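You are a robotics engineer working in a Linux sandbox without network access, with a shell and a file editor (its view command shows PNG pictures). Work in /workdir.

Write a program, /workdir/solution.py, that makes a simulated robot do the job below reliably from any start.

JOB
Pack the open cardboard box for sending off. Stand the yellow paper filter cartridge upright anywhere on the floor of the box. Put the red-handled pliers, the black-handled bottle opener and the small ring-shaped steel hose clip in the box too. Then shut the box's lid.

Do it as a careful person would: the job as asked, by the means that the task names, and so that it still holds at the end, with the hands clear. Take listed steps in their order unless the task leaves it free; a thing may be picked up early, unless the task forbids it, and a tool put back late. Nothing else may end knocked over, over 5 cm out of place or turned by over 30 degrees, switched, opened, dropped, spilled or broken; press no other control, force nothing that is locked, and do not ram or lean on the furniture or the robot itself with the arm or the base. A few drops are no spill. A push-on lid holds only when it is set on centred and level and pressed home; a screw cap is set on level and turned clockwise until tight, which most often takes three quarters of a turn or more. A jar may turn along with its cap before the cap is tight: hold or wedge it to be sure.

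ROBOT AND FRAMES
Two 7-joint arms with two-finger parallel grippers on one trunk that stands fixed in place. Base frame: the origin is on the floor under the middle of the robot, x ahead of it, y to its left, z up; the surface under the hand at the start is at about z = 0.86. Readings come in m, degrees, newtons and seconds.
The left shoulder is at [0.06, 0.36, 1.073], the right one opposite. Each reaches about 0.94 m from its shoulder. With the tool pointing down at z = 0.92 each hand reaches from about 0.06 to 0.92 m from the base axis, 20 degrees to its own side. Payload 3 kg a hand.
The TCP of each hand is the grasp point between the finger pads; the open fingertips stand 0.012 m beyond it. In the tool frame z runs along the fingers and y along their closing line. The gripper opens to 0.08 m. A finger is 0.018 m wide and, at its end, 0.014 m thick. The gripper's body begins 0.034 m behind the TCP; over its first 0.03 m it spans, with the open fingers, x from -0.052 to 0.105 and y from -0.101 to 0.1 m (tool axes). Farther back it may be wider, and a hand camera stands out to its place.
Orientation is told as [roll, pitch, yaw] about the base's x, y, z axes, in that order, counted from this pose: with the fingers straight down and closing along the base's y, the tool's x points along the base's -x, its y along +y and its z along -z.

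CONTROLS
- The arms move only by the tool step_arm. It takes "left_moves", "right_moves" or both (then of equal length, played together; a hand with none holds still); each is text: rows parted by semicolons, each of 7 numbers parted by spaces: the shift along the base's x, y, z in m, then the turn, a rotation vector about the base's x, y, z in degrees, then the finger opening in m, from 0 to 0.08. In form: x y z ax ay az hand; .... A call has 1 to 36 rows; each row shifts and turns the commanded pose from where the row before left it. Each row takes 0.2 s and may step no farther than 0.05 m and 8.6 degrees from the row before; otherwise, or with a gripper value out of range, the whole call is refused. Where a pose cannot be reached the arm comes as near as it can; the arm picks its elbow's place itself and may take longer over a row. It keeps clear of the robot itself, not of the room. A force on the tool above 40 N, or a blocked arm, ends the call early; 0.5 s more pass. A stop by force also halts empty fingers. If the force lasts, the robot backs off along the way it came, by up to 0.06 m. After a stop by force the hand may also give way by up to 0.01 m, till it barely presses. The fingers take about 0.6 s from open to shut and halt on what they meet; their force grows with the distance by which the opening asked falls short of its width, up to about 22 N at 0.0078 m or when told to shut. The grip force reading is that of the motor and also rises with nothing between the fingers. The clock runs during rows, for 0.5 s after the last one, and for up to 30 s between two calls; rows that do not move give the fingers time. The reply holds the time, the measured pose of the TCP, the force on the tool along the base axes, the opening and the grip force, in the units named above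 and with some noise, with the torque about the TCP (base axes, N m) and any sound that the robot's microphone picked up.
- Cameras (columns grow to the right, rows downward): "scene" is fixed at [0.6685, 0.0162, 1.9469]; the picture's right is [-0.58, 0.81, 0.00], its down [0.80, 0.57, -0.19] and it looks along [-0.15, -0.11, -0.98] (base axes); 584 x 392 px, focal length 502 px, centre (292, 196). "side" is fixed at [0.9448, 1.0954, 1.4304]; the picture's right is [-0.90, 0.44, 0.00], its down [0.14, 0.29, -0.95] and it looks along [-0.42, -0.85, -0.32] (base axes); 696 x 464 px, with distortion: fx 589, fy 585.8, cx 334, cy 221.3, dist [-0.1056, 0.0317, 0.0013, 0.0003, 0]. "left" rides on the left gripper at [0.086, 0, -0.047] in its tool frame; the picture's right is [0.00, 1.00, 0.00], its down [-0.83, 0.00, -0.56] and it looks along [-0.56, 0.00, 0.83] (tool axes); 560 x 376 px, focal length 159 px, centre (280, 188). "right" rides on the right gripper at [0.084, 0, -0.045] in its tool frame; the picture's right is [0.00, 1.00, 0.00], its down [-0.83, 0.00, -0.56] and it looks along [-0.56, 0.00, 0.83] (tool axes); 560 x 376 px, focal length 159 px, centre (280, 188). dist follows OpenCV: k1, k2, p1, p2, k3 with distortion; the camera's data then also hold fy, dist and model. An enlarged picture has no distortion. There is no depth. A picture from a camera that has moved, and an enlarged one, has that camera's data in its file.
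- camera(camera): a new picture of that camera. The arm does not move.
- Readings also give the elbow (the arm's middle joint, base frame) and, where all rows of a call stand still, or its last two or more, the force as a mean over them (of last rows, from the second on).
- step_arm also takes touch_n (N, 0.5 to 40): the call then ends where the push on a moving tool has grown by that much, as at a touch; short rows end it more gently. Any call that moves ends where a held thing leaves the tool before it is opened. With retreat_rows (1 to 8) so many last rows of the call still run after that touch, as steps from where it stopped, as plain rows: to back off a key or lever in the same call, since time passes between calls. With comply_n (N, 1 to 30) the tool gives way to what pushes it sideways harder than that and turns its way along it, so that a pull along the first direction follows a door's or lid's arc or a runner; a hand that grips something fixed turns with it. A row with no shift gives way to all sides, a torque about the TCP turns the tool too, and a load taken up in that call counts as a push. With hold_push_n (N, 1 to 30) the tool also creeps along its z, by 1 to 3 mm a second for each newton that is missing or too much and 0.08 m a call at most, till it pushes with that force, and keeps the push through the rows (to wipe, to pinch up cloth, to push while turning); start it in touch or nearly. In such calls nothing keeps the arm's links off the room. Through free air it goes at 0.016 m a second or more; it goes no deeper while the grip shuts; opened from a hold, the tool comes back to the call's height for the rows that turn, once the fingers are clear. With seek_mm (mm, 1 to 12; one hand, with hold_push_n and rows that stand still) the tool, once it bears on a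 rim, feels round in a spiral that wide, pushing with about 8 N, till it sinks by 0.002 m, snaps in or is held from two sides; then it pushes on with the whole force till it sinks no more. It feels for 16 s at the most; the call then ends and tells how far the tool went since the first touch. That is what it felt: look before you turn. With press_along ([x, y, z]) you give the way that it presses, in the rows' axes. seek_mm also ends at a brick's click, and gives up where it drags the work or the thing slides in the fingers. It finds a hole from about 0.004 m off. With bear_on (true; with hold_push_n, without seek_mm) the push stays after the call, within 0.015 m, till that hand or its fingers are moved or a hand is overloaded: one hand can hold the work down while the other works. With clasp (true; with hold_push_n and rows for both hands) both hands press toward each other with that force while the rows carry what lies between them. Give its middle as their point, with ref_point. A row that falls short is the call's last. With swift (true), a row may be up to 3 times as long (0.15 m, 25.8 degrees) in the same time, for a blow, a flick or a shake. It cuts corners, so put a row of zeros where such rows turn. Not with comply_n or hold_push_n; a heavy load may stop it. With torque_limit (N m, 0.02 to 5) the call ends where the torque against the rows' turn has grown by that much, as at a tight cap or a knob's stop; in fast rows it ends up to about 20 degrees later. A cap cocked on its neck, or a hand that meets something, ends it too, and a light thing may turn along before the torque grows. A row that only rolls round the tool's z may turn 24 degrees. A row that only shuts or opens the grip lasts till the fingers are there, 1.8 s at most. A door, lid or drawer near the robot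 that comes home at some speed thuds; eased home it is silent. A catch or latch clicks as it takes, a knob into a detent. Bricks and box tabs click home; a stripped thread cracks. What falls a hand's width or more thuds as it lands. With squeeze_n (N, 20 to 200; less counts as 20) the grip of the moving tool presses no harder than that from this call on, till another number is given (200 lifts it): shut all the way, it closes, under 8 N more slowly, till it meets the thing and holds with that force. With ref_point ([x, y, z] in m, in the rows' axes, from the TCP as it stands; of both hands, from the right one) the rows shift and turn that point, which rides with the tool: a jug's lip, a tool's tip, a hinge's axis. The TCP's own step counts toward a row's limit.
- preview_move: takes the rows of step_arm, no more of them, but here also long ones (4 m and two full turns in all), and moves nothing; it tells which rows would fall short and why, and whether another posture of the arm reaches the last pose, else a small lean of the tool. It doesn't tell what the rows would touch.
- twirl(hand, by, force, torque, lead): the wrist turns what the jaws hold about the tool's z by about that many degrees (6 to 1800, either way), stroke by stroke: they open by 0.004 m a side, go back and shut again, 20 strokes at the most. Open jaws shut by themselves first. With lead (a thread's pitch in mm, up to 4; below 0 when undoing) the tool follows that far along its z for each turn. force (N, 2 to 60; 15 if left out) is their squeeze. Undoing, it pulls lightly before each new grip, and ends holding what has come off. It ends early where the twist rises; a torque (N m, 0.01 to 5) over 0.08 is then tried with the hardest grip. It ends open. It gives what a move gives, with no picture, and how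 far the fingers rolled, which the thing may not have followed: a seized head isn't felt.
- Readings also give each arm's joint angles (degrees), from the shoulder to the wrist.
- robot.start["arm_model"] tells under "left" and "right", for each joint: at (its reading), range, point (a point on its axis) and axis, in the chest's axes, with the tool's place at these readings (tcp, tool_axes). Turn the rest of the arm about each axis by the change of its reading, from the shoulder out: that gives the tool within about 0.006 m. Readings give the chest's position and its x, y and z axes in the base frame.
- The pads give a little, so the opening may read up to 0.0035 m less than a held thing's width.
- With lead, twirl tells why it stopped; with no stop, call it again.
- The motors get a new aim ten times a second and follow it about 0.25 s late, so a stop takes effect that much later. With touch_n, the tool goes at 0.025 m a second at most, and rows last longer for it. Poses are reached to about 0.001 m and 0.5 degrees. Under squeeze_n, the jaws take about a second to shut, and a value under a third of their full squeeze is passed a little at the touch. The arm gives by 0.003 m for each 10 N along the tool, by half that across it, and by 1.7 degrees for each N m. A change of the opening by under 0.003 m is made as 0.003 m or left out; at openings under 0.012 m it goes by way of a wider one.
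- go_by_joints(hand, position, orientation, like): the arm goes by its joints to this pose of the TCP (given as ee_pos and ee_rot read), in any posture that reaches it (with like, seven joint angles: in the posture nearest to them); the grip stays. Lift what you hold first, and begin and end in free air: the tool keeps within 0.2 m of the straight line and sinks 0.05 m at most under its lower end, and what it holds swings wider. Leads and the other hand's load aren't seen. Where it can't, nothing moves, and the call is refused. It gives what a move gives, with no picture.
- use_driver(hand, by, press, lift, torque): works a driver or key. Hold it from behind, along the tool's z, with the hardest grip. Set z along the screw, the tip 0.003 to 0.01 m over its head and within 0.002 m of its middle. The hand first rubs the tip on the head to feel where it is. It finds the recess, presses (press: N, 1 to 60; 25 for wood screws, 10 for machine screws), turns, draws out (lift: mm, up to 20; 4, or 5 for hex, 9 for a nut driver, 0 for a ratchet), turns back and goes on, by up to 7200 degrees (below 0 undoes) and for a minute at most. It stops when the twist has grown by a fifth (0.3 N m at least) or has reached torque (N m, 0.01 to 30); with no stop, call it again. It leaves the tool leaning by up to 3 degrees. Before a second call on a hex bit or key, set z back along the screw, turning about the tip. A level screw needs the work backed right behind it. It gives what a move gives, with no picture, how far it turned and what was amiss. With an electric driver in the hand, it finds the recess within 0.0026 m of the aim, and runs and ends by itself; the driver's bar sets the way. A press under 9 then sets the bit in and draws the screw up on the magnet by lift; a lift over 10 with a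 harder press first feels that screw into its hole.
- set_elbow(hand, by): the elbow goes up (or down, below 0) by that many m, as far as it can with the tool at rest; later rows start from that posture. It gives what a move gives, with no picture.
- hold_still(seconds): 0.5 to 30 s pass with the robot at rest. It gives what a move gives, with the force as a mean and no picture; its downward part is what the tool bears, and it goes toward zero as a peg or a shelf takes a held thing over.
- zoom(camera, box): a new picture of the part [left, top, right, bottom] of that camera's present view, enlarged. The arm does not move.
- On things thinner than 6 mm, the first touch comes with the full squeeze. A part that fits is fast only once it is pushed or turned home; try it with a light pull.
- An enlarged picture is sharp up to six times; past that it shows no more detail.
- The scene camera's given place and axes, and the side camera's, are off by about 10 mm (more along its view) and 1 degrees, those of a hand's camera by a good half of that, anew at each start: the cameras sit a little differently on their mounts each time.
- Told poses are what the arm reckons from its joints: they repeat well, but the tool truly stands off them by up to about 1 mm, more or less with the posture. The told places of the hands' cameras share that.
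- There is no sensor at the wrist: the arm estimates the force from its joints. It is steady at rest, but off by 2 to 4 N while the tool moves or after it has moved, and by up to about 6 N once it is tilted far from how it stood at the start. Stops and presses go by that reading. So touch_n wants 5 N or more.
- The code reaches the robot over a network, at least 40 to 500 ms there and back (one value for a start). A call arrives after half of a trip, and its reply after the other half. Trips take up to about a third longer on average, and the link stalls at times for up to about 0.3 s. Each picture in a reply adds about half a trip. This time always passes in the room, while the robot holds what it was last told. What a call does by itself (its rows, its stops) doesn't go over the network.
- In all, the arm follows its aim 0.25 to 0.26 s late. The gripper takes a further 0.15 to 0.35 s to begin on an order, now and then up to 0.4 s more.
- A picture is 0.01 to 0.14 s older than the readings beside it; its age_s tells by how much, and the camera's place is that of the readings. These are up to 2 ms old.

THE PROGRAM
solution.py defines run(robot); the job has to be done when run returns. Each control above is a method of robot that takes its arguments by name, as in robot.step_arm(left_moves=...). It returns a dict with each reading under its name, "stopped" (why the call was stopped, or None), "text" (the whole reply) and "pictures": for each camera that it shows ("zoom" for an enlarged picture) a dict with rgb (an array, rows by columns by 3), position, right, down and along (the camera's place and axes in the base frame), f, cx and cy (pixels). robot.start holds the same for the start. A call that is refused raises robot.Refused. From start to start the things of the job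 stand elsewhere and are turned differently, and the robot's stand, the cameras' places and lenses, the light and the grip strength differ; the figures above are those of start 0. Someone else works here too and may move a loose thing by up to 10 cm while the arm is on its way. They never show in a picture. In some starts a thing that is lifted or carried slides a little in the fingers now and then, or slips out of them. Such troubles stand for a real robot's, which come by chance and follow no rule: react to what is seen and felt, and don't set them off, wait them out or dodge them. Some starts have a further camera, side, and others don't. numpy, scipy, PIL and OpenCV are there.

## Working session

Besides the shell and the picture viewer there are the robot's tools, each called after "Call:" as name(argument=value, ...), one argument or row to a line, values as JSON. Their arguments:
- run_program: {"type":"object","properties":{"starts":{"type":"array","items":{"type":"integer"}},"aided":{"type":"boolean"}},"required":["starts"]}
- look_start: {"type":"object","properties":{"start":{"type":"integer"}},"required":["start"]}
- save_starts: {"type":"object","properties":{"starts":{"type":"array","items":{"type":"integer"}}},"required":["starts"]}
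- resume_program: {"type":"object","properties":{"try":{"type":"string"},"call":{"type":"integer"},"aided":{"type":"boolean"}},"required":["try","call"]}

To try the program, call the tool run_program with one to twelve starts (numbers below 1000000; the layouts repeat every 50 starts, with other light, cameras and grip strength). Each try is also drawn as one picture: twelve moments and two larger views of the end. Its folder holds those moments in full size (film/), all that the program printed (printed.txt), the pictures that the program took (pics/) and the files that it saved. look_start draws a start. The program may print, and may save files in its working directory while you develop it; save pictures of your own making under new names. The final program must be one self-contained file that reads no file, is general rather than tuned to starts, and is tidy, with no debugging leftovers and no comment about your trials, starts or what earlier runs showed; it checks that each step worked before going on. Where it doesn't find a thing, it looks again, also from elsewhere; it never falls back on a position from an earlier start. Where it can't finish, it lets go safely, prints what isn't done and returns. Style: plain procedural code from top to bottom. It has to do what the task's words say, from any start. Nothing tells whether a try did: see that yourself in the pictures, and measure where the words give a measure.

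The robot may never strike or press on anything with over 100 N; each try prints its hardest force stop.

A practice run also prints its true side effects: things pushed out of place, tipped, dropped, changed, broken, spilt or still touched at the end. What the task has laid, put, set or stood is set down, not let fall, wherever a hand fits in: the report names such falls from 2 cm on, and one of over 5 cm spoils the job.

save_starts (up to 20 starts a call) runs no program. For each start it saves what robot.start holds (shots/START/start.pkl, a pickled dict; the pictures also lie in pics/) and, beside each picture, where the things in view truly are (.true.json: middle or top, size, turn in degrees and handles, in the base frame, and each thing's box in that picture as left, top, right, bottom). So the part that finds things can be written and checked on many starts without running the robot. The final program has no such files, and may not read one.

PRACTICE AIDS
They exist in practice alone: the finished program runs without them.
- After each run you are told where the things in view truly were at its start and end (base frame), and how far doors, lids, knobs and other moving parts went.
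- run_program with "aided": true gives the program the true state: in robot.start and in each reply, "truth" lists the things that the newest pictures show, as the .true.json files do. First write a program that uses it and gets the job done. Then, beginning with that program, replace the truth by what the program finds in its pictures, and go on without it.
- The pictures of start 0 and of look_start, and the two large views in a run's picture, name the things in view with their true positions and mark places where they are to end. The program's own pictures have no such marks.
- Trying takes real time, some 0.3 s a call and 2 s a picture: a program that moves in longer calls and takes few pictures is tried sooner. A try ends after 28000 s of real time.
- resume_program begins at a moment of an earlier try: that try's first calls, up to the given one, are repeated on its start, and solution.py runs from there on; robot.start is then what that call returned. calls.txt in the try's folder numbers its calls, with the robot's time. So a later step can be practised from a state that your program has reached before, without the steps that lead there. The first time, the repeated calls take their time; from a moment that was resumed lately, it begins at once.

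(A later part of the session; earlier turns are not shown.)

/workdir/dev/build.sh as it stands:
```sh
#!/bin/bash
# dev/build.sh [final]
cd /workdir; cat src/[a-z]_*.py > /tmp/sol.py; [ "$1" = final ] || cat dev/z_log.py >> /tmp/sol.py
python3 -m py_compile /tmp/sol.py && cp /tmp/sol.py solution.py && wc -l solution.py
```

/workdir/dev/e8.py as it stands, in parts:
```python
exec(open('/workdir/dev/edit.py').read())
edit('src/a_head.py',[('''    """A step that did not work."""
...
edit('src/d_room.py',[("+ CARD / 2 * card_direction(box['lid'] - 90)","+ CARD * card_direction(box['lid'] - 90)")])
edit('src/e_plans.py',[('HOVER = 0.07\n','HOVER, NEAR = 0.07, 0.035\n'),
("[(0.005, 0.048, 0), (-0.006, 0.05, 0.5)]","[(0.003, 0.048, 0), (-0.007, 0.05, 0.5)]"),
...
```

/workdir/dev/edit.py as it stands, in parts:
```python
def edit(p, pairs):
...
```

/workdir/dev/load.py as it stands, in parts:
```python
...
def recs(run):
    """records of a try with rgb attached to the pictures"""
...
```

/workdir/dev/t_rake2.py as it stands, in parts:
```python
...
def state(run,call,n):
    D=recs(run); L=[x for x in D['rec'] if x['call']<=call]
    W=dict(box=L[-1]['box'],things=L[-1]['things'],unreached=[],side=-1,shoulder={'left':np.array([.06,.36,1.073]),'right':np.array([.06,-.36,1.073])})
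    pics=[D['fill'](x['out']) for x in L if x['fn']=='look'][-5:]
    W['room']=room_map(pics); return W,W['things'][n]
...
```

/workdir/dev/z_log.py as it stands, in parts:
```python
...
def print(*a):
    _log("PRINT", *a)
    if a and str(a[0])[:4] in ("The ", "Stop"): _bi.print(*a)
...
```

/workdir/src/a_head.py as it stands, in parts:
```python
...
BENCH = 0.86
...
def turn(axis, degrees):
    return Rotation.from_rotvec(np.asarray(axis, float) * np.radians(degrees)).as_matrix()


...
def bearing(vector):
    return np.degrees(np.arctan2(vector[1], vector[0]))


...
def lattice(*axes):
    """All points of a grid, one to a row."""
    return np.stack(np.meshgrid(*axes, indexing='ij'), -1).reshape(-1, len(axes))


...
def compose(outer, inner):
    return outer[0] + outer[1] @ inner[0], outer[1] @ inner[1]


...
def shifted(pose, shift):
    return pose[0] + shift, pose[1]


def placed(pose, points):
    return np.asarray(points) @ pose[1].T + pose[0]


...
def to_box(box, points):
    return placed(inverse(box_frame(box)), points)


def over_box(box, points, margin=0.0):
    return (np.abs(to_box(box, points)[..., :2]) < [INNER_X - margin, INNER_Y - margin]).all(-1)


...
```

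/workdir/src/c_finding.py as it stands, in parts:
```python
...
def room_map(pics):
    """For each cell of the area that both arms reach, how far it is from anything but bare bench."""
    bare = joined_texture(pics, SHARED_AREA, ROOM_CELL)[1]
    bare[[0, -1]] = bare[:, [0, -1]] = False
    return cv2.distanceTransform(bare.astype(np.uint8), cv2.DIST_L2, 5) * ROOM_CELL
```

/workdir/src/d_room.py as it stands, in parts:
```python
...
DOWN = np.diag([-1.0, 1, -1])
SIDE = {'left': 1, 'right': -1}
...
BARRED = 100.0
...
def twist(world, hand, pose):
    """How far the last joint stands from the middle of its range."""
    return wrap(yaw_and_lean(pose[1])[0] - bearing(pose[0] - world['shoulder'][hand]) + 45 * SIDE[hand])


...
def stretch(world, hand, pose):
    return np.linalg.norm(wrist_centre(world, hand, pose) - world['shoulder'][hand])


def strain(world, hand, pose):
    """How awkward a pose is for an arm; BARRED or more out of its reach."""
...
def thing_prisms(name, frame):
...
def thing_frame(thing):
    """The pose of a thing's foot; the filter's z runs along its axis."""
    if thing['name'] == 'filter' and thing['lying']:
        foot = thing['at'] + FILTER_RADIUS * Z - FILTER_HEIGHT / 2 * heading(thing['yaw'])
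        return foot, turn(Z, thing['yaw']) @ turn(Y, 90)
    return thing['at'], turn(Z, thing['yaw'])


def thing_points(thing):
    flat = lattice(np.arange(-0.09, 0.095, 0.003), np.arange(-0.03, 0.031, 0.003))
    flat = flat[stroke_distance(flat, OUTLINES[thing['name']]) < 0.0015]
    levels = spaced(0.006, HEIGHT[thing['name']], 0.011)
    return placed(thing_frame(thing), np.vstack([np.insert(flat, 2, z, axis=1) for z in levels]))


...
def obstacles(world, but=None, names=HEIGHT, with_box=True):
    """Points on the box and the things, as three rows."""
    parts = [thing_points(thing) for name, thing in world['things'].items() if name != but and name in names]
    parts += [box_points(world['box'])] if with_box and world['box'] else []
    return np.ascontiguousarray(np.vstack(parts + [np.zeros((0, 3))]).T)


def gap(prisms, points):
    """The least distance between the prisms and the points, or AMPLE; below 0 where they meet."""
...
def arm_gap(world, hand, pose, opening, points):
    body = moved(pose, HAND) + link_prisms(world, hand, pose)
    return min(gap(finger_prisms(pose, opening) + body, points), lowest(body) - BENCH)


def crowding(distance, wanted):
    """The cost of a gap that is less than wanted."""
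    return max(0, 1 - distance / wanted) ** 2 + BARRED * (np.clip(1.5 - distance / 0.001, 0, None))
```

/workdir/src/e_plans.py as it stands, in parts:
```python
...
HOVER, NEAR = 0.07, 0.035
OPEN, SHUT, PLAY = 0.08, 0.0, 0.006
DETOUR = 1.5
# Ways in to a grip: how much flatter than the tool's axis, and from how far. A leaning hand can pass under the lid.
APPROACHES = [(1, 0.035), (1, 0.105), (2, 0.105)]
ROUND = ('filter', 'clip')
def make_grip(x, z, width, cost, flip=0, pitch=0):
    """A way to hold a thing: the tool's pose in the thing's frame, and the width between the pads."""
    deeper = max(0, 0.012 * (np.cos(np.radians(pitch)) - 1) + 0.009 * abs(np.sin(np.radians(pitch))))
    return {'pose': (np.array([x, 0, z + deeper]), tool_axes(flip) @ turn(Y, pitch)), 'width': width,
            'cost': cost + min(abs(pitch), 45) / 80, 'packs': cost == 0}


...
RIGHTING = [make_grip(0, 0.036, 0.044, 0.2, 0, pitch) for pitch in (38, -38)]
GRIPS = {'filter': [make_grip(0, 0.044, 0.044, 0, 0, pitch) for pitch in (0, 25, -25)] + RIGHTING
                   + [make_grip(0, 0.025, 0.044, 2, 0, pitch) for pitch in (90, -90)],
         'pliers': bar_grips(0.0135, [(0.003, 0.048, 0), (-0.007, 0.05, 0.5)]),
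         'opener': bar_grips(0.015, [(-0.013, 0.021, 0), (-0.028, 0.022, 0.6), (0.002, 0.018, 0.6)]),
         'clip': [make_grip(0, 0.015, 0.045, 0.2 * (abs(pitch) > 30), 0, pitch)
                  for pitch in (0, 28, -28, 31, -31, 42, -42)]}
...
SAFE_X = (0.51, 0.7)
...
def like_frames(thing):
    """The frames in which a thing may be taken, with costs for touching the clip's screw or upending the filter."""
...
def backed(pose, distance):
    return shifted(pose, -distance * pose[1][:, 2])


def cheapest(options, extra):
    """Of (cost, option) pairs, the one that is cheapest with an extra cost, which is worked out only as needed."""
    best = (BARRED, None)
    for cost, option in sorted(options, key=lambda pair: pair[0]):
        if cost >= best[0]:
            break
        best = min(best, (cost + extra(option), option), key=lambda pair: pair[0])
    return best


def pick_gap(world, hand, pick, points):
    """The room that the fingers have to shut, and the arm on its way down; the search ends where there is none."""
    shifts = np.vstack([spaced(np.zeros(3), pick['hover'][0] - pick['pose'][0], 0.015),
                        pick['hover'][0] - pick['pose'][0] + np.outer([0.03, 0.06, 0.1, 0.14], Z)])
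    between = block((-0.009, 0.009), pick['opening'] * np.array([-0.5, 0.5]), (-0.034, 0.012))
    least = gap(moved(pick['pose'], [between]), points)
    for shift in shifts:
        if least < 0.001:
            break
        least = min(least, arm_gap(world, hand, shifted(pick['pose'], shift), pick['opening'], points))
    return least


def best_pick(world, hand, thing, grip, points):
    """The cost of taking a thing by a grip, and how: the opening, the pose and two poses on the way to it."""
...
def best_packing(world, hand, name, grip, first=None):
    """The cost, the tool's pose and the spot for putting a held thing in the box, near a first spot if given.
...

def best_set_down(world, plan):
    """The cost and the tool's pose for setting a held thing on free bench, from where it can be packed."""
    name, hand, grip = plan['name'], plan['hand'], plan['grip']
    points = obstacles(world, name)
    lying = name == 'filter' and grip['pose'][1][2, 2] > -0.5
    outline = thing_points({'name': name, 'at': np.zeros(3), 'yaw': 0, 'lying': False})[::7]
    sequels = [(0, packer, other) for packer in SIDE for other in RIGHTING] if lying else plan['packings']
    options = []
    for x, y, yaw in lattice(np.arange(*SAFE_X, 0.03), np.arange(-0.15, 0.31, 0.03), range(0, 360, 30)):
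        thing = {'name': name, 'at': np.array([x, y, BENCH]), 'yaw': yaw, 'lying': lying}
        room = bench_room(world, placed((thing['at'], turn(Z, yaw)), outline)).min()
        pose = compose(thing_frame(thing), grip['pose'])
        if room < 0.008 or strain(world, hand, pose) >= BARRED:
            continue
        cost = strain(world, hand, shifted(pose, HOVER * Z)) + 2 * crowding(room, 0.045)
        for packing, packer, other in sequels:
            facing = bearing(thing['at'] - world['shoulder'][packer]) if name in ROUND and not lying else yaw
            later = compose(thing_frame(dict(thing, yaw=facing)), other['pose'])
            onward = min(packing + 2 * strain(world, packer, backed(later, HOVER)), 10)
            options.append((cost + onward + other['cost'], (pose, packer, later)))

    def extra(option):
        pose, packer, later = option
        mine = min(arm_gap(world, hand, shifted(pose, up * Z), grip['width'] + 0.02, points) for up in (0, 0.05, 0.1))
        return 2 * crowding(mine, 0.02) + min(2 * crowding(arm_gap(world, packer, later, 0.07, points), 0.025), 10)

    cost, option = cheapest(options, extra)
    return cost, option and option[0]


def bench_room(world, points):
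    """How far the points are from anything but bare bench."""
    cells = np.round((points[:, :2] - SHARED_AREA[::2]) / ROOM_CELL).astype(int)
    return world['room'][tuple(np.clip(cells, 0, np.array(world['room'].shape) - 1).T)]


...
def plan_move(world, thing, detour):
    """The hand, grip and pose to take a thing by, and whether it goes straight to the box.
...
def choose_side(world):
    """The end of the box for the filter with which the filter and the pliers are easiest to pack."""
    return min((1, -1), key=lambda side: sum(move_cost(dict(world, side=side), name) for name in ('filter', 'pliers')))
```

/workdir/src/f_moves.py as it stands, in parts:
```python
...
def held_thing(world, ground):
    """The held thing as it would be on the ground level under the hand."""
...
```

```bash
cd /workdir && cat dev/t_rake2.py; cat dev/load.py; cat src/g_survey.py
```

```text
exec(open('/workdir/dev/load.py').read())
exec(open('/workdir/src/h_job.py').read())
def state(run,call,n):
    D=recs(run); L=[x for x in D['rec'] if x['call']<=call]
    W=dict(box=L[-1]['box'],things=L[-1]['things'],unreached=[],side=-1,shoulder={'left':np.array([.06,.36,1.073]),'right':np.array([.06,-.36,1.073])})
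    pics=[D['fill'](x['out']) for x in L if x['fn']=='look'][-5:]
    W['room']=room_map(pics); return W,W['things'][n]
CASES=[('037_start52',300,'pliers'),('037_start60',115,'pliers'),('037_start72',82,'filter'),('037_start52',81,'filter'),('037_start64',270,'pliers'),('037_start64',383,'opener')]
if __name__=='__main__':
    ims=[]
    for run,call,n in CASES[:3]:
        W,t=state(run,call,n)
        im=cv2.cvtColor(np.clip(W['room']*4000,0,255).astype(np.uint8),cv2.COLOR_GRAY2BGR)
        for q in obstacles(W).T[::5]:
            c=np.round((q[:2]-SHARED_AREA[::2])/ROOM_CELL).astype(int)
            if (c>=0).all() and (c<im.shape[:2]).all(): im[c[0],c[1]]=(0,0,255)
        ims.append(im[::-1,::-1])
    cv2.imwrite('dev/m.png',np.hstack(ims))
import pickle,time,sys,glob,json
for f in sorted(glob.glob('/workdir/src/[a-g]_*.py')): exec(open(f).read())
np.set_printoptions(precision=1,suppress=True,linewidth=170)
NM={'new filter element':'filter','pliers':'pliers','bottle opener':'opener','hose clip':'clip'}
def mine(n,t):
    off={'pliers':[0,.008,0],'clip':[.0005,.0055,0]}.get(n,[0,0,0])
    return np.array(t['centre'])+turn(Z,t['yaw'])@off, t['yaw']-(90 if n=='clip' else 0)
def rep(n,t,f):
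    if not f or 'at' not in f: return 'none'
    c,y=mine(n,t); return '%.2f %s %.0f%s'%(f['score'],(f['at']-c)[:2]*1000,wrap(f['yaw']-y)*(n!='filter'),' L' if n=='filter' and f['lying'] else '')
def data9(s):
    cal=pickle.load(open('/workdir/dev/cal.pkl','rb'))
    D=pickle.load(open(f'/workdir/runs/009_start{s}/data.pkl','rb'))
    V=[(h,remount(p,cal[s,h]),[remount(q,cal[s,h]) for q in z]) for h,p,z in D['views']]
    H=[(NM[m],t,remount(zs[0],cal[s,'left']),P) for m,t,w,zs,(P,R) in D['hover']]
    return D['truth'],V,H
def recs(run):
    """records of a try with rgb attached to the pictures"""
    D=pickle.load(open(f'/workdir/runs/{run}/rec.pkl','rb'))
    files=[f for f in sorted(glob.glob(f'/workdir/runs/{run}/pics/*.png'),key=lambda f:int(f.split('/')[-1].split('_')[0])) if '/000_' not in f]
    looks=[r for r in D['rec'] if r['fn']=='look']
    assert len(files)==len(looks),(len(files),len(looks))
    F={r['call']:f for r,f in zip(looks,files)}
    G=dict.fromkeys(('left','right'),np.ones(3))
    def fill(x):
        if isinstance(x,dict) and 'call' in x and 'along' in x: return balanced(dict(x,rgb=cv2.imread(F[x['call']])[...,::-1].copy(),file=F[x['call']]),G[x['hand']])
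        if isinstance(x,list): return [fill(y) for y in x]
        return x
    G.update(D.get('gains') or {h:grey_gains([fill(r['out']) for r in looks if r['out']['hand']==h and r['out']['f']<170][:2]) for h in G}) if run[:3]!='012' else G.update({h:grey_gains([fill(r['out']) for r in [r for r in looks if r['out']['hand']==h and r['out']['f']<170][:2]]) for h in G})
    D['fill']=fill; D['G']=G
    return D
def tbox(T):
    f=T['cardboard box floor']; return dict(x=f['top'][0],y=f['top'][1],yaw=f['yaw'],lid=T['cardboard box lid']['now'],flap=T['cardboard box tuck flap']['now'])

# ---------------------------------------------------------------- keeping track of the box and the things

# Places (x, y, z, yaw) from which the left hand looks over the bench; the right hand's are their mirror images.
STATIONS = [(0.55, 0.38, 1.27, 0), (0.55, 0.0, 1.26, 0), (0.6, 0.14, 1.21, -90)]
MORE_STATIONS = [(0.56, 0.3, 1.2, 75), (0.45, 0.1, 1.2, -40), (0.68, 0.2, 1.17, -150), (0.42, 0.3, 1.2, -70)]
LIKELY = {'filter': 0.45, 'pliers': 0.55, 'opener': 0.5, 'clip': 0.55}
SURE = 0.75
BOX_FITS = 0.8


def new_world(robot):
    start = robot.start
    world = {'robot': robot, 'readings': start, 'asked': dict.fromkeys(SIDE, OPEN), 'out': set(SIDE), 'way out': None,
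             'unreached': [], 'box': None, 'side': None, 'things': {}, 'held': None, 'last seen': {}, 'room': None,
             'first views': {}, 'box without clip': None, 'shoulder': {}, 'lens': {},
             'mounting': dict.fromkeys(SIDE, np.zeros(6)), 'gains': dict.fromkeys(SIDE, np.ones(3))}
    for hand in SIDE:
        pic = start['pictures'][hand]
        world['shoulder'][hand] = np.add(start['chest position'], start['arm_model'][hand]['point'][0])
        camera = pic['position'], camera_axes(pic)
        world['lens'][hand] = dict(pic, mount=compose(inverse(tool_pose(world, hand)), camera))
    return world


def look_from(world, hand, station):
    """A wide picture from a station, then four enlarged ones, and the area of the bench that these show."""
    x, y, z, yaw = station
    pose = np.array([x, y * SIDE[hand], z]), tool_axes(yaw * SIDE[hand])
    travel(world, hand, within_reach(world, hand, pose))
    under = tool_pose(world, hand)[0] * [1, 1, 0], turn(Z, yaw * SIDE[hand])
    tiles = [placed(under, corners(around(middle, 0.12))) for middle in lattice([-0.09, 0.15], [-0.115, 0.115])]
    low, high = np.min(tiles, (0, 1)), np.max(tiles, (0, 1))
    return [look(world, hand)] + [look(world, hand, tile) for tile in tiles], (low[0], high[0], low[1], high[1])


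def calibrated_views(world, hand):
    """Look from the stations until the hand's camera is calibrated; gives the corrected views."""
    views = [look_from(world, hand, station) for station in STATIONS[:-1]]
    world['gains'][hand] = grey_gains([pics[0] for pics, _ in views])
    views = [([balanced(pic, world['gains'][hand]) for pic in pics], area) for pics, area in views]
    own_side = (0.33, 0.95, *sorted([-0.3 * SIDE[hand], 0.6 * SIDE[hand]]))
    for station in STATIONS[-1:] + MORE_STATIONS:
        views.append(look_from(world, hand, station))
        error, count = mounting_error([pics for pics, _ in views], own_side)
        if count >= 60:
            break
    world['mounting'][hand] = error
    views = [([remount(pic, error) for pic in pics], area) for pics, area in views]
    world['first views'].update({(hand, station): pics for station, (pics, _) in zip(STATIONS, views)})
    return views


def free_bench(world, hand):
    """A map of the room on the bench, from a look over its middle."""
    return room_map(look_from(world, hand, (0.55, 0.07 * SIDE[hand], 1.27, 0))[0])


def is_inside(thing):
    return thing['at'][2] > (BENCH + FLOOR) / 2


def on_bench(world, name, pics, area):
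    """The best match for a thing on the bench."""
    thing = find_filter(pics, area, BENCH) if name == 'filter' else find_flat(name, pics, area, BENCH)
    if name == 'pliers' and 0.25 < thing['score'] < SURE:
        thing = best_match([thing] + [find_flat(name, pics, area, BENCH, spread) for spread in (3, 6, 9, 12, 16, 20)])
    return dict(thing, score=0.0) if thing['score'] and over_box(world['box'], thing['at']) else thing


def in_box(world, name, pic):
    """The best match for a thing in the box."""
    box = world['box']
    others = [thing for thing in world['things'].values() if is_inside(thing) and thing['name'] != name]
    if name == 'clip':
        return find_clip_in_box(pic, box, others, world['box without clip'])
    thing = find_flat(name, [pic], floor_area(box), FLOOR, free=free_floor(box, others * (name == 'opener')))
    if name == 'filter' and thing['score'] < SURE:
        thing = find_filter([pic], floor_area(box), FLOOR)
    return thing if thing['score'] and over_box(box, thing['at']) else dict(thing, score=0.0)


def close_look(world, hand, thing):
    """The best match for a thing that is thought to be under the hand."""
    name = thing['name']
    pic = look(world, hand, corners(around(thing['at'], 0.08 if name in ROUND else 0.12)))
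    if is_inside(thing):
        return in_box(world, name, pic)
    match = on_bench(world, name, [pic], around(thing['at'], 0.18))
    if name == 'filter' and match['score'] < SURE and not thing['lying']:
        bore = find_flat(name, [pic], around(thing['at'], 0.035), BENCH)
        return bore if bore['score'] > SURE else match
    return thing if name == 'clip' and has_fallen(thing) and match['score'] < LIKELY[name] else match


def clip_from_above(world, hand, spot):
    """The best match for the clip, flat or on edge, from straight above a spot of the bench."""
    go_and_face(world, hand, spot, 0, 0, 0.25)
    pic = look(world, hand, corners(around(spot, 0.07)))
    flat = on_bench(world, 'clip', [pic], around(spot, 0.07))
    if flat['score'] > LIKELY['clip']:
        return flat
    return dict(find_flat('clip on edge', [pic], around(spot, 0.04), BENCH), name='clip', lying=False)


def accept_box(world, box):
    """Take a new measurement of the box, with what is in it riding along; a poor fit puts the box in doubt."""
    if box['score'] < BOX_FITS:
        world['box']['score'] = 0.0
        raise Failed('the box is not as it was last seen')
    for thing in filter(is_inside, world['things'].values()):
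        thing['at'] = from_box(box, to_box(world['box'], thing['at']))
        thing['yaw'] += (box['yaw'] - world['box']['yaw']) * thing['lying']
    world['box'] = box


def recheck_box(world, pic):
    """Measure the box's place in one picture. If it has been pushed away, its lid may have turned too."""
    box = refine_box([pic], world['box'])
    pushed = np.linalg.norm(box_frame(box)[0] - box_frame(world['box'])[0]) > 0.012
    accept_box(world, dict(box, score=0.0) if pushed else box)


def locate_box(world, pics):
    """Find the box in wide pictures, taking more of them until it fits."""
    guess = world['box'] or {'lid': 125.0, 'flap': 60.0}
    for station in STATIONS + MORE_STATIONS:
        box = find_box(pics, guess['lid'], guess['flap']) if len(pics) > 2 else {'score': 0.0}
        if box['score'] > BOX_FITS:
            accept_box(world, box)
            return
        pics.append(look_from(world, 'right', station)[0][0])
    raise Failed('the box was not found')


def box_hand(world):
    return nearest_hand(world, box_frame(world['box'])[0])


def measure_box(world):
    """Measure the box's place and the angles of its lid and flap from two sides."""
    if world['box']['score'] < BOX_FITS:
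        locate_box(world, [])
    hand, box, pics = box_hand(world), world['box'], []
    ends = np.vstack([lattice([0], [BOX_FRONT, BOX_BACK], [BENCH, RIM]), lid_edge(90), lid_edge(box['lid']),
                      flap_edge(box['lid'], box['flap'])])
    bounds = (ends[:, None] + lattice([-BOX_X - 0.02, BOX_X + 0.02], [-0.02, 0.02], [0])).reshape(-1, 3)
    for turned_by in (-50, 50):
        go_and_face(world, hand, from_box(box, [0, 0.03, 0.95]), turned_by, 22, 0.37)
        pics.append(look(world, hand, from_box(box, bounds)))
    accept_box(world, refine_box_and_lid(pics, box))


def look_into_box(world, turned_by=0):
    """A picture of the box's floor from above; the box's place is measured in it anew."""
    hand, box = box_hand(world), world['box']
    go_and_face(world, hand, from_box(box, [0, 0, FLOOR]), turned_by, 7, 0.35)
    pic = look(world, hand, from_box(box, lattice([-0.14, 0.14], [-0.095, 0.095], [RIM])))
    recheck_box(world, pic)
    if not turned_by and 'clip' in world['things'] and not is_inside(world['things']['clip']):
        world['box without clip'] = pic
    return pic


def survey(world):
    """Calibrate the hand cameras, and find the box and the things in the same pictures."""
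    views = {hand: calibrated_views(world, hand) for hand in SIDE}
    locate_box(world, [pics[0] for pics, _ in views['right'] + views['left'][1:]])
    for name in HEIGHT:
        for pics, area in views['left'] + views['right']:
            thing = on_bench(world, name, pics[1:], area)
            if thing['score'] > world['things'].get(name, {'score': LIKELY[name]})['score']:
                world['things'][name] = thing
            if thing['score'] > SURE:
                break


def forget(world, name):
    world['last seen'][name] = world['things'].pop(name)


def note(world, thing):
    """Take a match for the thing if it is good enough. A fallen filter points away from where it stood."""
    name = thing['name']
    if thing['score'] < LIKELY[name]:
        return False
    before = world['things'].get(name) or world['last seen'].get(name)
    if name == 'filter' and thing['lying'] and before:
        top = before['yaw'] if before['lying'] else bearing(thing['at'] - before['at'])
        thing['yaw'] = top + wrap(thing['yaw'] - top, 180)
    world['things'][name] = thing
    return True


def found_near(world, name, spot):
    hand, area = nearest_hand(world, spot), around(spot, 0.19)
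    go_and_face(world, hand, np.append(spot[:2], BENCH), 0, 25, 0.35)
    return note(world, on_bench(world, name, [look(world, hand, corners(area))], area))


def found_in_box(world, name):
    return any(note(world, in_box(world, name, look_into_box(world, turned_by))) for turned_by in (0, 60))


def found_on_bench(world, name):
    """Look from all stations. A clip that doesn't lie flat shows as a gleam that wasn't there at first."""
    for hand, station in [*itertools.product(SIDE, STATIONS), *itertools.product(SIDE, MORE_STATIONS)]:
        with contextlib.suppress(Failed):
            pics, area = look_from(world, hand, station)
            if note(world, on_bench(world, name, pics[1:], area)):
                return True
            if name == 'clip' and station in STATIONS:
                spot, strength = fresh_steel(pics[1:], world['first views'][hand, station][1:], area, world['box'])
                if strength > 0.4 and note(world, clip_from_above(world, hand, spot)):
                    return True
    return False


def search(world, name):
    """Look for a thing where it was last seen, then all over the bench and in the box."""
    last = world['last seen'].get(name)
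    if last and found_near(world, name, last['at']):
        return
    if last and over_box(world['box'], last['at'], -0.03) and found_in_box(world, name):
        return
    if found_on_bench(world, name) or found_in_box(world, name):
        return
    if name == 'filter' or not last or not over_box(world['box'], last['at']):
        raise Missing(f'the {name} was not found')
    print(f'the {name} went into the box and is nowhere on the bench, so it must lie covered')
    world['things'][name] = dict(last, at=np.append(last['at'][:2], FLOOR), score=0.0)


def check_contents(world):
    """Look into the box for all that was seen or put in it."""
    pic = look_into_box(world)
    for name in HEIGHT:
        thing = world['things'].get(name)
        if thing and is_inside(thing) and thing['score'] and not note(world, in_box(world, name, pic)):
            forget(world, name)
```

```bash
cd /workdir && cat > dev/t_right.py <<'E'
exec(open('/workdir/dev/t_rake2.py').read().split("CASES=")[0])
W,t=state('038_start53',168,'filter')
print(t, W['box'])
pts=obstacles(W,'filter')
for side in (1,-1):
  W['side']=side
  for hand,g in itertools.product(SIDE,GRIPS['filter']):
    c,p=best_pick(W,hand,t,g,pts)
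    pk=best_packing(W,hand,'filter',g)[0] if g['packs'] else None
    print(side,hand,round(g['cost'],2),g['packs'],'pick %.2f'%c,'pack',pk)
for hand in SIDE:
  for g in RIGHTING:
    for frame,sc in like_frames(t):
        pose=compose(frame,g['pose'])
        if pose[1][2,2]>-.3: continue
        print(hand,sc,np.round(pose[1][:,2],2),'strain',[round(strain(W,hand,backed(pose,d)),2) for d in (0,.07,.15,.22)],'stretch',[round(stretch(W,hand,backed(pose,d)),3) for d in (0,.07,.15,.22)],'twist',[round(twist(W,hand,backed(pose,d))) for d in (0,.07,.15,.22)],'gap',[round(arm_gap(W,hand,backed(pose,d),.07,pts),3) for d in (0,.07,.15,.22)])
E
python3 dev/t_right.py
```

```text
{'name': 'filter', 'at': array([ 0.7, -0.2,  0.9]), 'yaw': np.float64(-31.330678542900838), 'lying': True, 'score': 0.9635170584926598} {'x': np.float64(0.5274001012722), 'y': np.float64(-0.3379388069512133), 'yaw': np.float64(149.42079247135126), 'lid': np.float64(130.40303613995493), 'flap': np.float64(59.446263754362434), 'score': np.float64(0.9655667144906743)}
1 left 0.0 True pick 100.00 pack 100.0
1 left 0.31 True pick 100.00 pack 16.89824274837736
1 left 0.31 True pick 100.00 pack 1.3388353112689506
1 left 0.68 False pick 100.00 pack None
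1 left 0.68 False pick 11.46 pack None
1 left 2.56 False pick 100.00 pack None
1 left 2.56 False pick 100.00 pack None
1 right 0.0 True pick 100.00 pack 0.8375513556442289
1 right 0.31 True pick 100.00 pack 0.010369270663711204
1 right 0.31 True pick 100.00 pack 511.8882805134889
1 right 0.68 False pick 100.00 pack None
1 right 0.68 False pick 11.36 pack None
1 right 2.56 False pick 2.62 pack None
1 right 2.56 False pick 2.63 pack None
-1 left 0.0 True pick 100.00 pack 100.0
-1 left 0.31 True pick 100.00 pack 43.7209533229458
-1 left 0.31 True pick 100.00 pack 50.21796595897311
-1 left 0.68 False pick 100.00 pack None
-1 left 0.68 False pick 11.46 pack None
-1 left 2.56 False pick 100.00 pack None
-1 left 2.56 False pick 100.00 pack None
-1 right 0.0 True pick 100.00 pack 0.752376943928294
-1 right 0.31 True pick 100.00 pack 0.028426214751770585
-1 right 0.31 True pick 100.00 pack 4220.440733455548
-1 right 0.68 False pick 100.00 pack None
-1 right 0.68 False pick 11.36 pack None
-1 right 2.56 False pick 2.62 pack None
-1 right 2.56 False pick 2.63 pack None
left 0.0 [-0.7  0.4 -0.6] strain [np.float64(121.63), np.float64(127.22), np.float64(133.82), np.float64(139.75)] stretch [np.float64(0.906), np.float64(0.962), np.float64(1.028), np.float64(1.087)] twist [-125, -126, -127, -127] gap [np.float64(-0.033), np.float64(0.01), 0.03, 0.03]
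left 10 [ 0.7 -0.4 -0.6] strain [np.float64(0.04), np.float64(0.04), np.float64(0.04), np.float64(0.04)] stretch [np.float64(0.571), np.float64(0.51), np.float64(0.442), np.float64(0.388)] twist [55, 56, 57, 58] gap [np.float64(-0.033), np.float64(0.01), 0.03, 0.03]
left 0.0 [-0.7  0.4 -0.6] strain [np.float64(121.63), np.float64(127.22), np.float64(133.82), np.float64(139.75)] stretch [np.float64(0.906), np.float64(0.962), np.float64(1.028), np.float64(1.087)] twist [55, 54, 53, 53] gap [np.float64(0.008), 0.03, 0.03, 0.03]
left 10 [ 0.7 -0.4 -0.6] strain [np.float64(0.15), np.float64(0.14), np.float64(0.12), np.float64(0.11)] stretch [np.float64(0.571), np.float64(0.51), np.float64(0.442), np.float64(0.388)] twist [-125, -124, -123, -122] gap [np.float64(0.008), 0.03, 0.03, 0.03]
right 0.0 [-0.7  0.4 -0.6] strain [np.float64(0.38), np.float64(103.71), np.float64(109.29), np.float64(114.5)] stretch [np.float64(0.683), np.float64(0.727), np.float64(0.783), np.float64(0.835)] twist [86, 89, 93, 96] gap [np.float64(-0.033), np.float64(0.01), 0.03, 0.03]
right 10 [ 0.7 -0.4 -0.6] strain [np.float64(0.06), np.float64(0.07), np.float64(0.07), np.float64(0.07)] stretch [np.float64(0.455), np.float64(0.426), np.float64(0.406), np.float64(0.401)] twist [-96, -100, -106, -111] gap [np.float64(-0.033), np.float64(0.01), 0.03, 0.03]
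right 0.0 [-0.7  0.4 -0.6] strain [np.float64(0.39), np.float64(103.71), np.float64(109.29), np.float64(114.5)] stretch [np.float64(0.683), np.float64(0.727), np.float64(0.783), np.float64(0.835)] twist [-94, -91, -87, -84] gap [np.float64(0.008), 0.03, 0.03, 0.03]
right 10 [ 0.7 -0.4 -0.6] strain [np.float64(0.06), np.float64(0.05), np.float64(0.05), np.float64(0.05)] stretch [np.float64(0.455), np.float64(0.426), np.float64(0.406), np.float64(0.401)] twist [84, 80, 74, 69] gap [np.float64(0.008), 0.03, 0.03, 0.03]
```

```bash
cd /workdir && cat dev/edit.py && python3 - <<'E'
exec(open('dev/edit.py').read())
edit('src/e_plans.py',[("+ [make_grip(0, 0.025, 0.044, 2, 0, pitch) for pitch in (90, -90)],","+ [make_grip(0, 0.025, 0.044, 2, flip, flip - 90) for flip in (0, 180)],")])
E
cat > dev/t_conv.py <<'E'
exec(open('/workdir/dev/t_rake2.py').read().split("CASES=")[0])
import multiprocessing as mp
def base(run):
    D=recs(run); L=D['rec']
    T=[x for x in L if x['box'] and len(x['things'])==4][0]
    W=dict(box=T['box'],things=T['things'],unreached=[],side=-1,shoulder={'left':np.array([.06,.36,1.073]),'right':np.array([.06,-.36,1.073])})
    call=[int(l.split()[0][1:]) for l in open(f'runs/{run}/log.txt') if 'best_rake' in l][0]
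    W['room']=room_map([D['fill'](x['out']) for x in L if x['fn']=='look' and x['call']<=call][-5:])
    W['side']=choose_side(W)
    return W
def job(a):
    run,seed=a; W=base(run); rng=np.random.default_rng(seed); out=[]
    for k in range(int(sys.argv[2])):
        name=sys.argv[1].split(',')[k%len(sys.argv[1].split(','))]
        pts=obstacles(W,name)
        while True:
            t=dict(name=name,at=np.array([rng.uniform(.45,.73),rng.uniform(-.25,.4),BENCH]),yaw=rng.uniform(-180,180),lying=(name!='clip') or bool(rng.integers(2)),score=1)
            if gap(thing_prisms(name,thing_frame(t)),pts)>.03: break
        t0=dict(t); det=DETOUR; seq=[]
        for step in range(7):
            W2=dict(W,things=dict(W['things'],**{name:t}))
            try: p=plan_move(W2,t,det)
            except Failed: seq.append('NOROOM'); break
            if p['direct']: seq.append('box'); break
            c,pose=best_set_down(W2,p); det*=2
            if not pose: seq.append('nospot'); pose=p['pose']
            else: seq.append(p['hand'][0]+'%.1f'%c)
            W2['held']=p; W2['readings']={p['hand']+'_ee_pos':pose[0],p['hand']+'_ee_rot':Rotation.from_matrix(pose[1]@DOWN).as_euler('xyz',degrees=True)}
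            t=held_thing(W2,BENCH)
        out.append((run,name,np.round(t0['at'][:2]*1e3),round(t0['yaw']),t0['lying'],np.round(to_box(W['box'],t0['at'])[:2]*1e3),seq))
    return out
if __name__=='__main__':
    with mp.Pool(4) as P: R=sum(P.map(job,[(f'038_start{s}',s) for s in (52,53,56,60,64,72)]),[])
    print(collections.Counter((r[1],len(r[-1]),r[-1][-1] if r[-1][-1] in('box','NOROOM') else 'loop') for r in R))
    for r in R:
        if r[-1][-1]!='box' or len(r[-1])>3 or 'nospot' in r[-1]: print(*r)
E
nproc; time OMP_NUM_THREADS=1 timeout 560 python3 dev/t_conv.py filter 8
```

```text
def edit(p, pairs):
    p='/workdir/'+p; s=open(p).read()
    for a,b in pairs:
        if isinstance(a,tuple):
            i=s.index(a[0]); j=s.index(a[1],i) if a[1] else len(s); s=s[:i]+b+s[j:]
        else:
            assert s.count(a)==1,(p,a,s.count(a)); s=s.replace(a,b)
    open(p,'w').write(s)
2
real	9m20.013s
user	0m0.266s
sys	0m0.061s
```

```bash
cd /workdir && pkill -f t_conv; sed -i 's/pts)>.03: break/pts)>=.0299: break/; s/mp.Pool(4)/mp.Pool(2)/' dev/t_conv.py && time OMP_NUM_THREADS=1 timeout 500 python3 dev/t_conv.py filter 8
```

```text
Counter({('filter', 3, 'box'): 22, ('filter', 2, 'box'): 16, ('filter', 7, 'loop'): 8, ('filter', 1, 'NOROOM'): 2})
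038_start52 filter [715. 332.] -9 True [ 495. -178.] ['l1.7', 'r1.7', 'r1.7', 'r1.7', 'r1.7', 'r1.7', 'r1.7']
038_start52 filter [468.  68.] -33 True [251.  88.] ['l1.7', 'r1.7', 'r1.7', 'r1.7', 'r1.7', 'r1.7', 'r1.7']
038_start52 filter [520. 144.] -79 True [322.  30.] ['r1.7', 'r1.7', 'r1.7', 'r1.7', 'r1.7', 'r1.7', 'r1.7']
038_start52 filter [729. -44.] -68 True [ 119. -163.] ['NOROOM']
038_start52 filter [665. 346.] 30 True [ 513. -129.] ['l1.7', 'r1.7', 'r1.7', 'r1.7', 'r1.7', 'r1.7', 'r1.7']
038_start56 filter [ 653. -239.] 173 True [-59.   7.] ['NOROOM']
038_start60 filter [727. 311.] 18 True [-123. -456.] ['l1.6', 'l1.6', 'l1.6', 'l1.6', 'l1.6', 'l1.6', 'l1.6']
038_start60 filter [721. 394.] -38 True [-118. -539.] ['l1.6', 'l1.6', 'l1.6', 'l1.6', 'l1.6', 'l1.6', 'l1.6']
038_start60 filter [588. 390.] -46 True [  15. -536.] ['l1.6', 'l1.6', 'l1.6', 'l1.6', 'l1.6', 'l1.6', 'l1.6']
038_start60 filter [549. 161.] -29 True [  57. -307.] ['l1.6', 'l1.6', 'l1.6', 'l1.6', 'l1.6', 'l1.6', 'l1.6']
real	2m57.110s
user	5m48.201s
sys	0m0.220s
```

```bash
cd /workdir && cat > dev/t_conv2.py <<'E'
exec(open('/workdir/dev/t_conv.py').read().split("def job")[0])
for run,xy,yaw in [('038_start52',(.52,.144),-79),('038_start60',(.549,.161),-29),('038_start52',(.729,-.044),-68)]:
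    W=base(run); name='filter'
    t=dict(name=name,at=np.array([*xy,BENCH]),yaw=yaw,lying=True,score=1); det=DETOUR
    for step in range(3):
        W2=dict(W,things=dict(W['things'],**{name:t})); pts=obstacles(W2,name)
        print(run,np.round(t['at']*1e3),round(t['yaw']),t['lying'],[(h[0],round(g['cost'],1),round(best_pick(W2,h,t,g,pts)[0],1)) for h,g in itertools.product(SIDE,GRIPS[name][3:])])
        try: p=plan_move(W2,t,det)
        except Failed: print({n:np.round(q['at']*1e3) for n,q in W['things'].items()}); break
        if p['direct']: break
        c,pose=best_set_down(W2,p); det*=2
        W2['held']=p; W2['readings']={p['hand']+'_ee_pos':pose[0],p['hand']+'_ee_rot':Rotation.from_matrix(pose[1]@DOWN).as_euler('xyz',degrees=True)}
        t=held_thing(W2,BENCH)
E
python3 dev/t_conv2.py | sed 's/np.float64//g'
```

```text
038_start52 [520. 144. 860.] -79 True [('l', 0.7, 100.0), ('l', 0.7, 100.0), ('l', 2.6, (2.6)), ('l', 2.6, (12.6)), ('r', 0.7, 100.0), ('r', 0.7, 100.0), ('r', 2.6, (12.6)), ('r', 2.6, (2.6))]
038_start52 [510. 180. 860.] -120 True [('l', 0.7, 100.0), ('l', 0.7, 100.0), ('l', 2.6, (2.6)), ('l', 2.6, (2.7)), ('r', 0.7, 100.0), ('r', 0.7, 100.0), ('r', 2.6, (3.0)), ('r', 2.6, (2.6))]
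038_start52 [510. 180. 860.] -120 True [('l', 0.7, 100.0), ('l', 0.7, 100.0), ('l', 2.6, (2.6)), ('l', 2.6, (2.7)), ('r', 0.7, 100.0), ('r', 0.7, 100.0), ('r', 2.6, (3.0)), ('r', 2.6, (2.6))]
038_start60 [549. 161. 860.] -29 True [('l', 0.7, 100.0), ('l', 0.7, 100.0), ('l', 2.6, (2.6)), ('l', 2.6, (2.9)), ('r', 0.7, 100.0), ('r', 0.7, (11.3)), ('r', 2.6, (2.7)), ('r', 2.6, (2.6))]
038_start60 [600. 300. 860.] -60 True [('l', 0.7, 100.0), ('l', 0.7, 100.0), ('l', 2.6, (2.6)), ('l', 2.6, (12.6)), ('r', 0.7, 100.0), ('r', 0.7, 100.0), ('r', 2.6, 100.0), ('r', 2.6, 100.0)]
038_start60 [600. 300. 860.] -60 True [('l', 0.7, 100.0), ('l', 0.7, 100.0), ('l', 2.6, (2.6)), ('l', 2.6, (12.6)), ('r', 0.7, 100.0), ('r', 0.7, 100.0), ('r', 2.6, 100.0), ('r', 2.6, 100.0)]
038_start52 [729. -44. 860.] -68 True [('l', 0.7, 100.0), ('l', 0.7, 100.0), ('l', 2.6, 100.0), ('l', 2.6, 100.0), ('r', 0.7, 100.0), ('r', 0.7, 100.0), ('r', 2.6, 100.0), ('r', 2.6, 100.0)]
{'filter': array([479.,  69., 860.]), 'pliers': array([502., 293., 860.]), 'opener': array([658., 135., 860.]), 'clip': array([663.,  23., 860.])}
```

```bash
cd /workdir && python3 - <<'E'
exec(open('dev/edit.py').read())
edit('src/e_plans.py',[
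("make_grip(0, 0.025, 0.044, 2, flip, flip - 90)","make_grip(0, 0.025, 0.044, AWKWARD, flip, flip - 90)"),
("DETOUR = 1.5\n","DETOUR, AWKWARD = 1.5, 4.5\n"),
(("def cheapest(","def pick_gap"),'''def cheapest(options, *extras):
    """Of (cost, option) pairs, the one that is cheapest with extra costs, which are worked out only as needed."""
    best = (BARRED, None)
    for cost, option in sorted(options, key=lambda pair: pair[0]):
        for extra in extras:
            cost += extra(option) if cost < best[0] else 0
        best = min(best, (cost, option), key=lambda pair: pair[0])
    return best


'''),
(("def best_set_down(","def bench_room"),'''def best_set_down(world, plan):
    """The cost and the tool's pose for setting a held thing on free bench, from where it can be packed."""
    name, hand, grip = plan['name'], plan['hand'], plan['grip']
    points = obstacles(world, name)
    tipped = name == 'filter' and grip['pose'][1][2, 2] > -0.5
    outline = thing_points({'name': name, 'at': np.zeros(3), 'yaw': 0, 'lying': False})[::7]
    sequels = [(0, packer, other) for packer in SIDE for other in RIGHTING] if tipped else plan['packings']
    options = []
    for x, y, yaw in lattice(np.arange(*SAFE_X, 0.03), np.arange(-0.15, 0.31, 0.03), range(0, 360, 30)):
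        thing = {'name': name, 'at': np.array([x, y, BENCH]), 'yaw': yaw, 'lying': tipped or name != 'filter'}
        room = bench_room(world, placed((thing['at'], turn(Z, yaw)), outline)).min()
        pose = compose(thing_frame(thing), grip['pose'])
        if room < 0.008 or strain(world, hand, pose) >= BARRED:
            continue
        cost = strain(world, hand, shifted(pose, HOVER * Z)) + 2 * crowding(room, 0.045)
        for packing, packer, other in sequels:
            facing = bearing(thing['at'] - world['shoulder'][packer]) if name in ROUND and not tipped else yaw
            later = compose(thing_frame(dict(thing, yaw=facing)), other['pose'])
            onward = min(packing + 2 * strain(world, packer, backed(later, HOVER)), 10)
            options.append((cost + onward + other['cost'], (pose, later, packer, thing, other)))

    def tightness(option):
        pose, later, packer = option[:3]
        mine = min(arm_gap(world, hand, shifted(pose, up * Z), grip['width'] + 0.02, points) for up in (0, 0.05, 0.1))
        return 2 * crowding(mine, 0.02) + min(2 * crowding(arm_gap(world, packer, later, 0.07, points), 0.025), 10)

    def dead_end(option):
        return AWKWARD * (best_pick(world, *option[2:], points)[0] > AWKWARD)

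    cost, option = cheapest(options, tightness, dead_end)
    return cost, option and option[0]


'''),
])
s=open('dev/t_conv.py').read()
s=s.replace("c,pose=best_set_down(W2,p); det*=2","t1=time.process_time(); c,pose=best_set_down(W2,p); det*=2; TT.append(time.process_time()-t1)").replace("out=[]","out=[]; TT=[]").replace("    return out\n","    print(run,'set-down time max %.1f mean %.1f'%(max(TT),np.mean(TT)),flush=True)\n    return out\n").replace(">=.0299: break",">=.0299 and not over_box(W['box'],t['at']): break")
open('dev/t_conv.py','w').write(s)
E
time OMP_NUM_THREADS=1 timeout 560 python3 dev/t_conv.py filter 10
```

```text
038_start53 set-down time max 1.9 mean 1.2
038_start52 set-down time max 1.3 mean 0.6
038_start56 set-down time max 1.8 mean 1.2
038_start60 set-down time max 1.2 mean 1.1
038_start64 set-down time max 1.7 mean 1.3
038_start72 set-down time max 1.2 mean 0.7
Counter({('filter', 3, 'box'): 41, ('filter', 2, 'box'): 18, ('filter', 1, 'NOROOM'): 1})
038_start52 filter [729. -44.] -68 True [ 119. -163.] ['NOROOM']
real	3m2.694s
user	5m54.476s
sys	0m0.183s
```

```bash
cd /workdir && time OMP_NUM_THREADS=1 timeout 575 python3 dev/t_conv.py pliers,opener,clip 18
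```

```text
038_start53 set-down time max 0.4 mean 0.3
038_start52 set-down time max 0.4 mean 0.2
038_start56 set-down time max 0.6 mean 0.3
038_start60 set-down time max 0.9 mean 0.7
038_start64 set-down time max 0.3 mean 0.2
038_start72 set-down time max 0.3 mean 0.2
Counter({('clip', 1, 'box'): 32, ('opener', 1, 'box'): 19, ('pliers', 1, 'box'): 19, ('opener', 2, 'box'): 15, ('pliers', 2, 'box'): 14, ('clip', 2, 'box'): 4, ('pliers', 1, 'NOROOM'): 3, ('opener', 1, 'NOROOM'): 2})
038_start53 pliers [ 548. -180.] 149 True [  65. -148.] ['NOROOM']
038_start56 pliers [ 548. -119.] 42 True [-152. -122.] ['NOROOM']
038_start56 opener [626. -78.] 11 True [-210.  -57.] ['NOROOM']
038_start72 pliers [660. 110.] 161 True [403.  13.] ['NOROOM']
038_start72 opener [ 480. -137.] -122 True [117. 122.] ['NOROOM']
real	1m51.131s
user	3m34.061s
sys	0m0.164s
```

```bash
cd /workdir && dev/build.sh && cat dev/z_drop.py >> solution.py && echo "_DROP = ('filter',)" >> solution.py && python3 -m py_compile solution.py
```

```text
1931 solution.py
```

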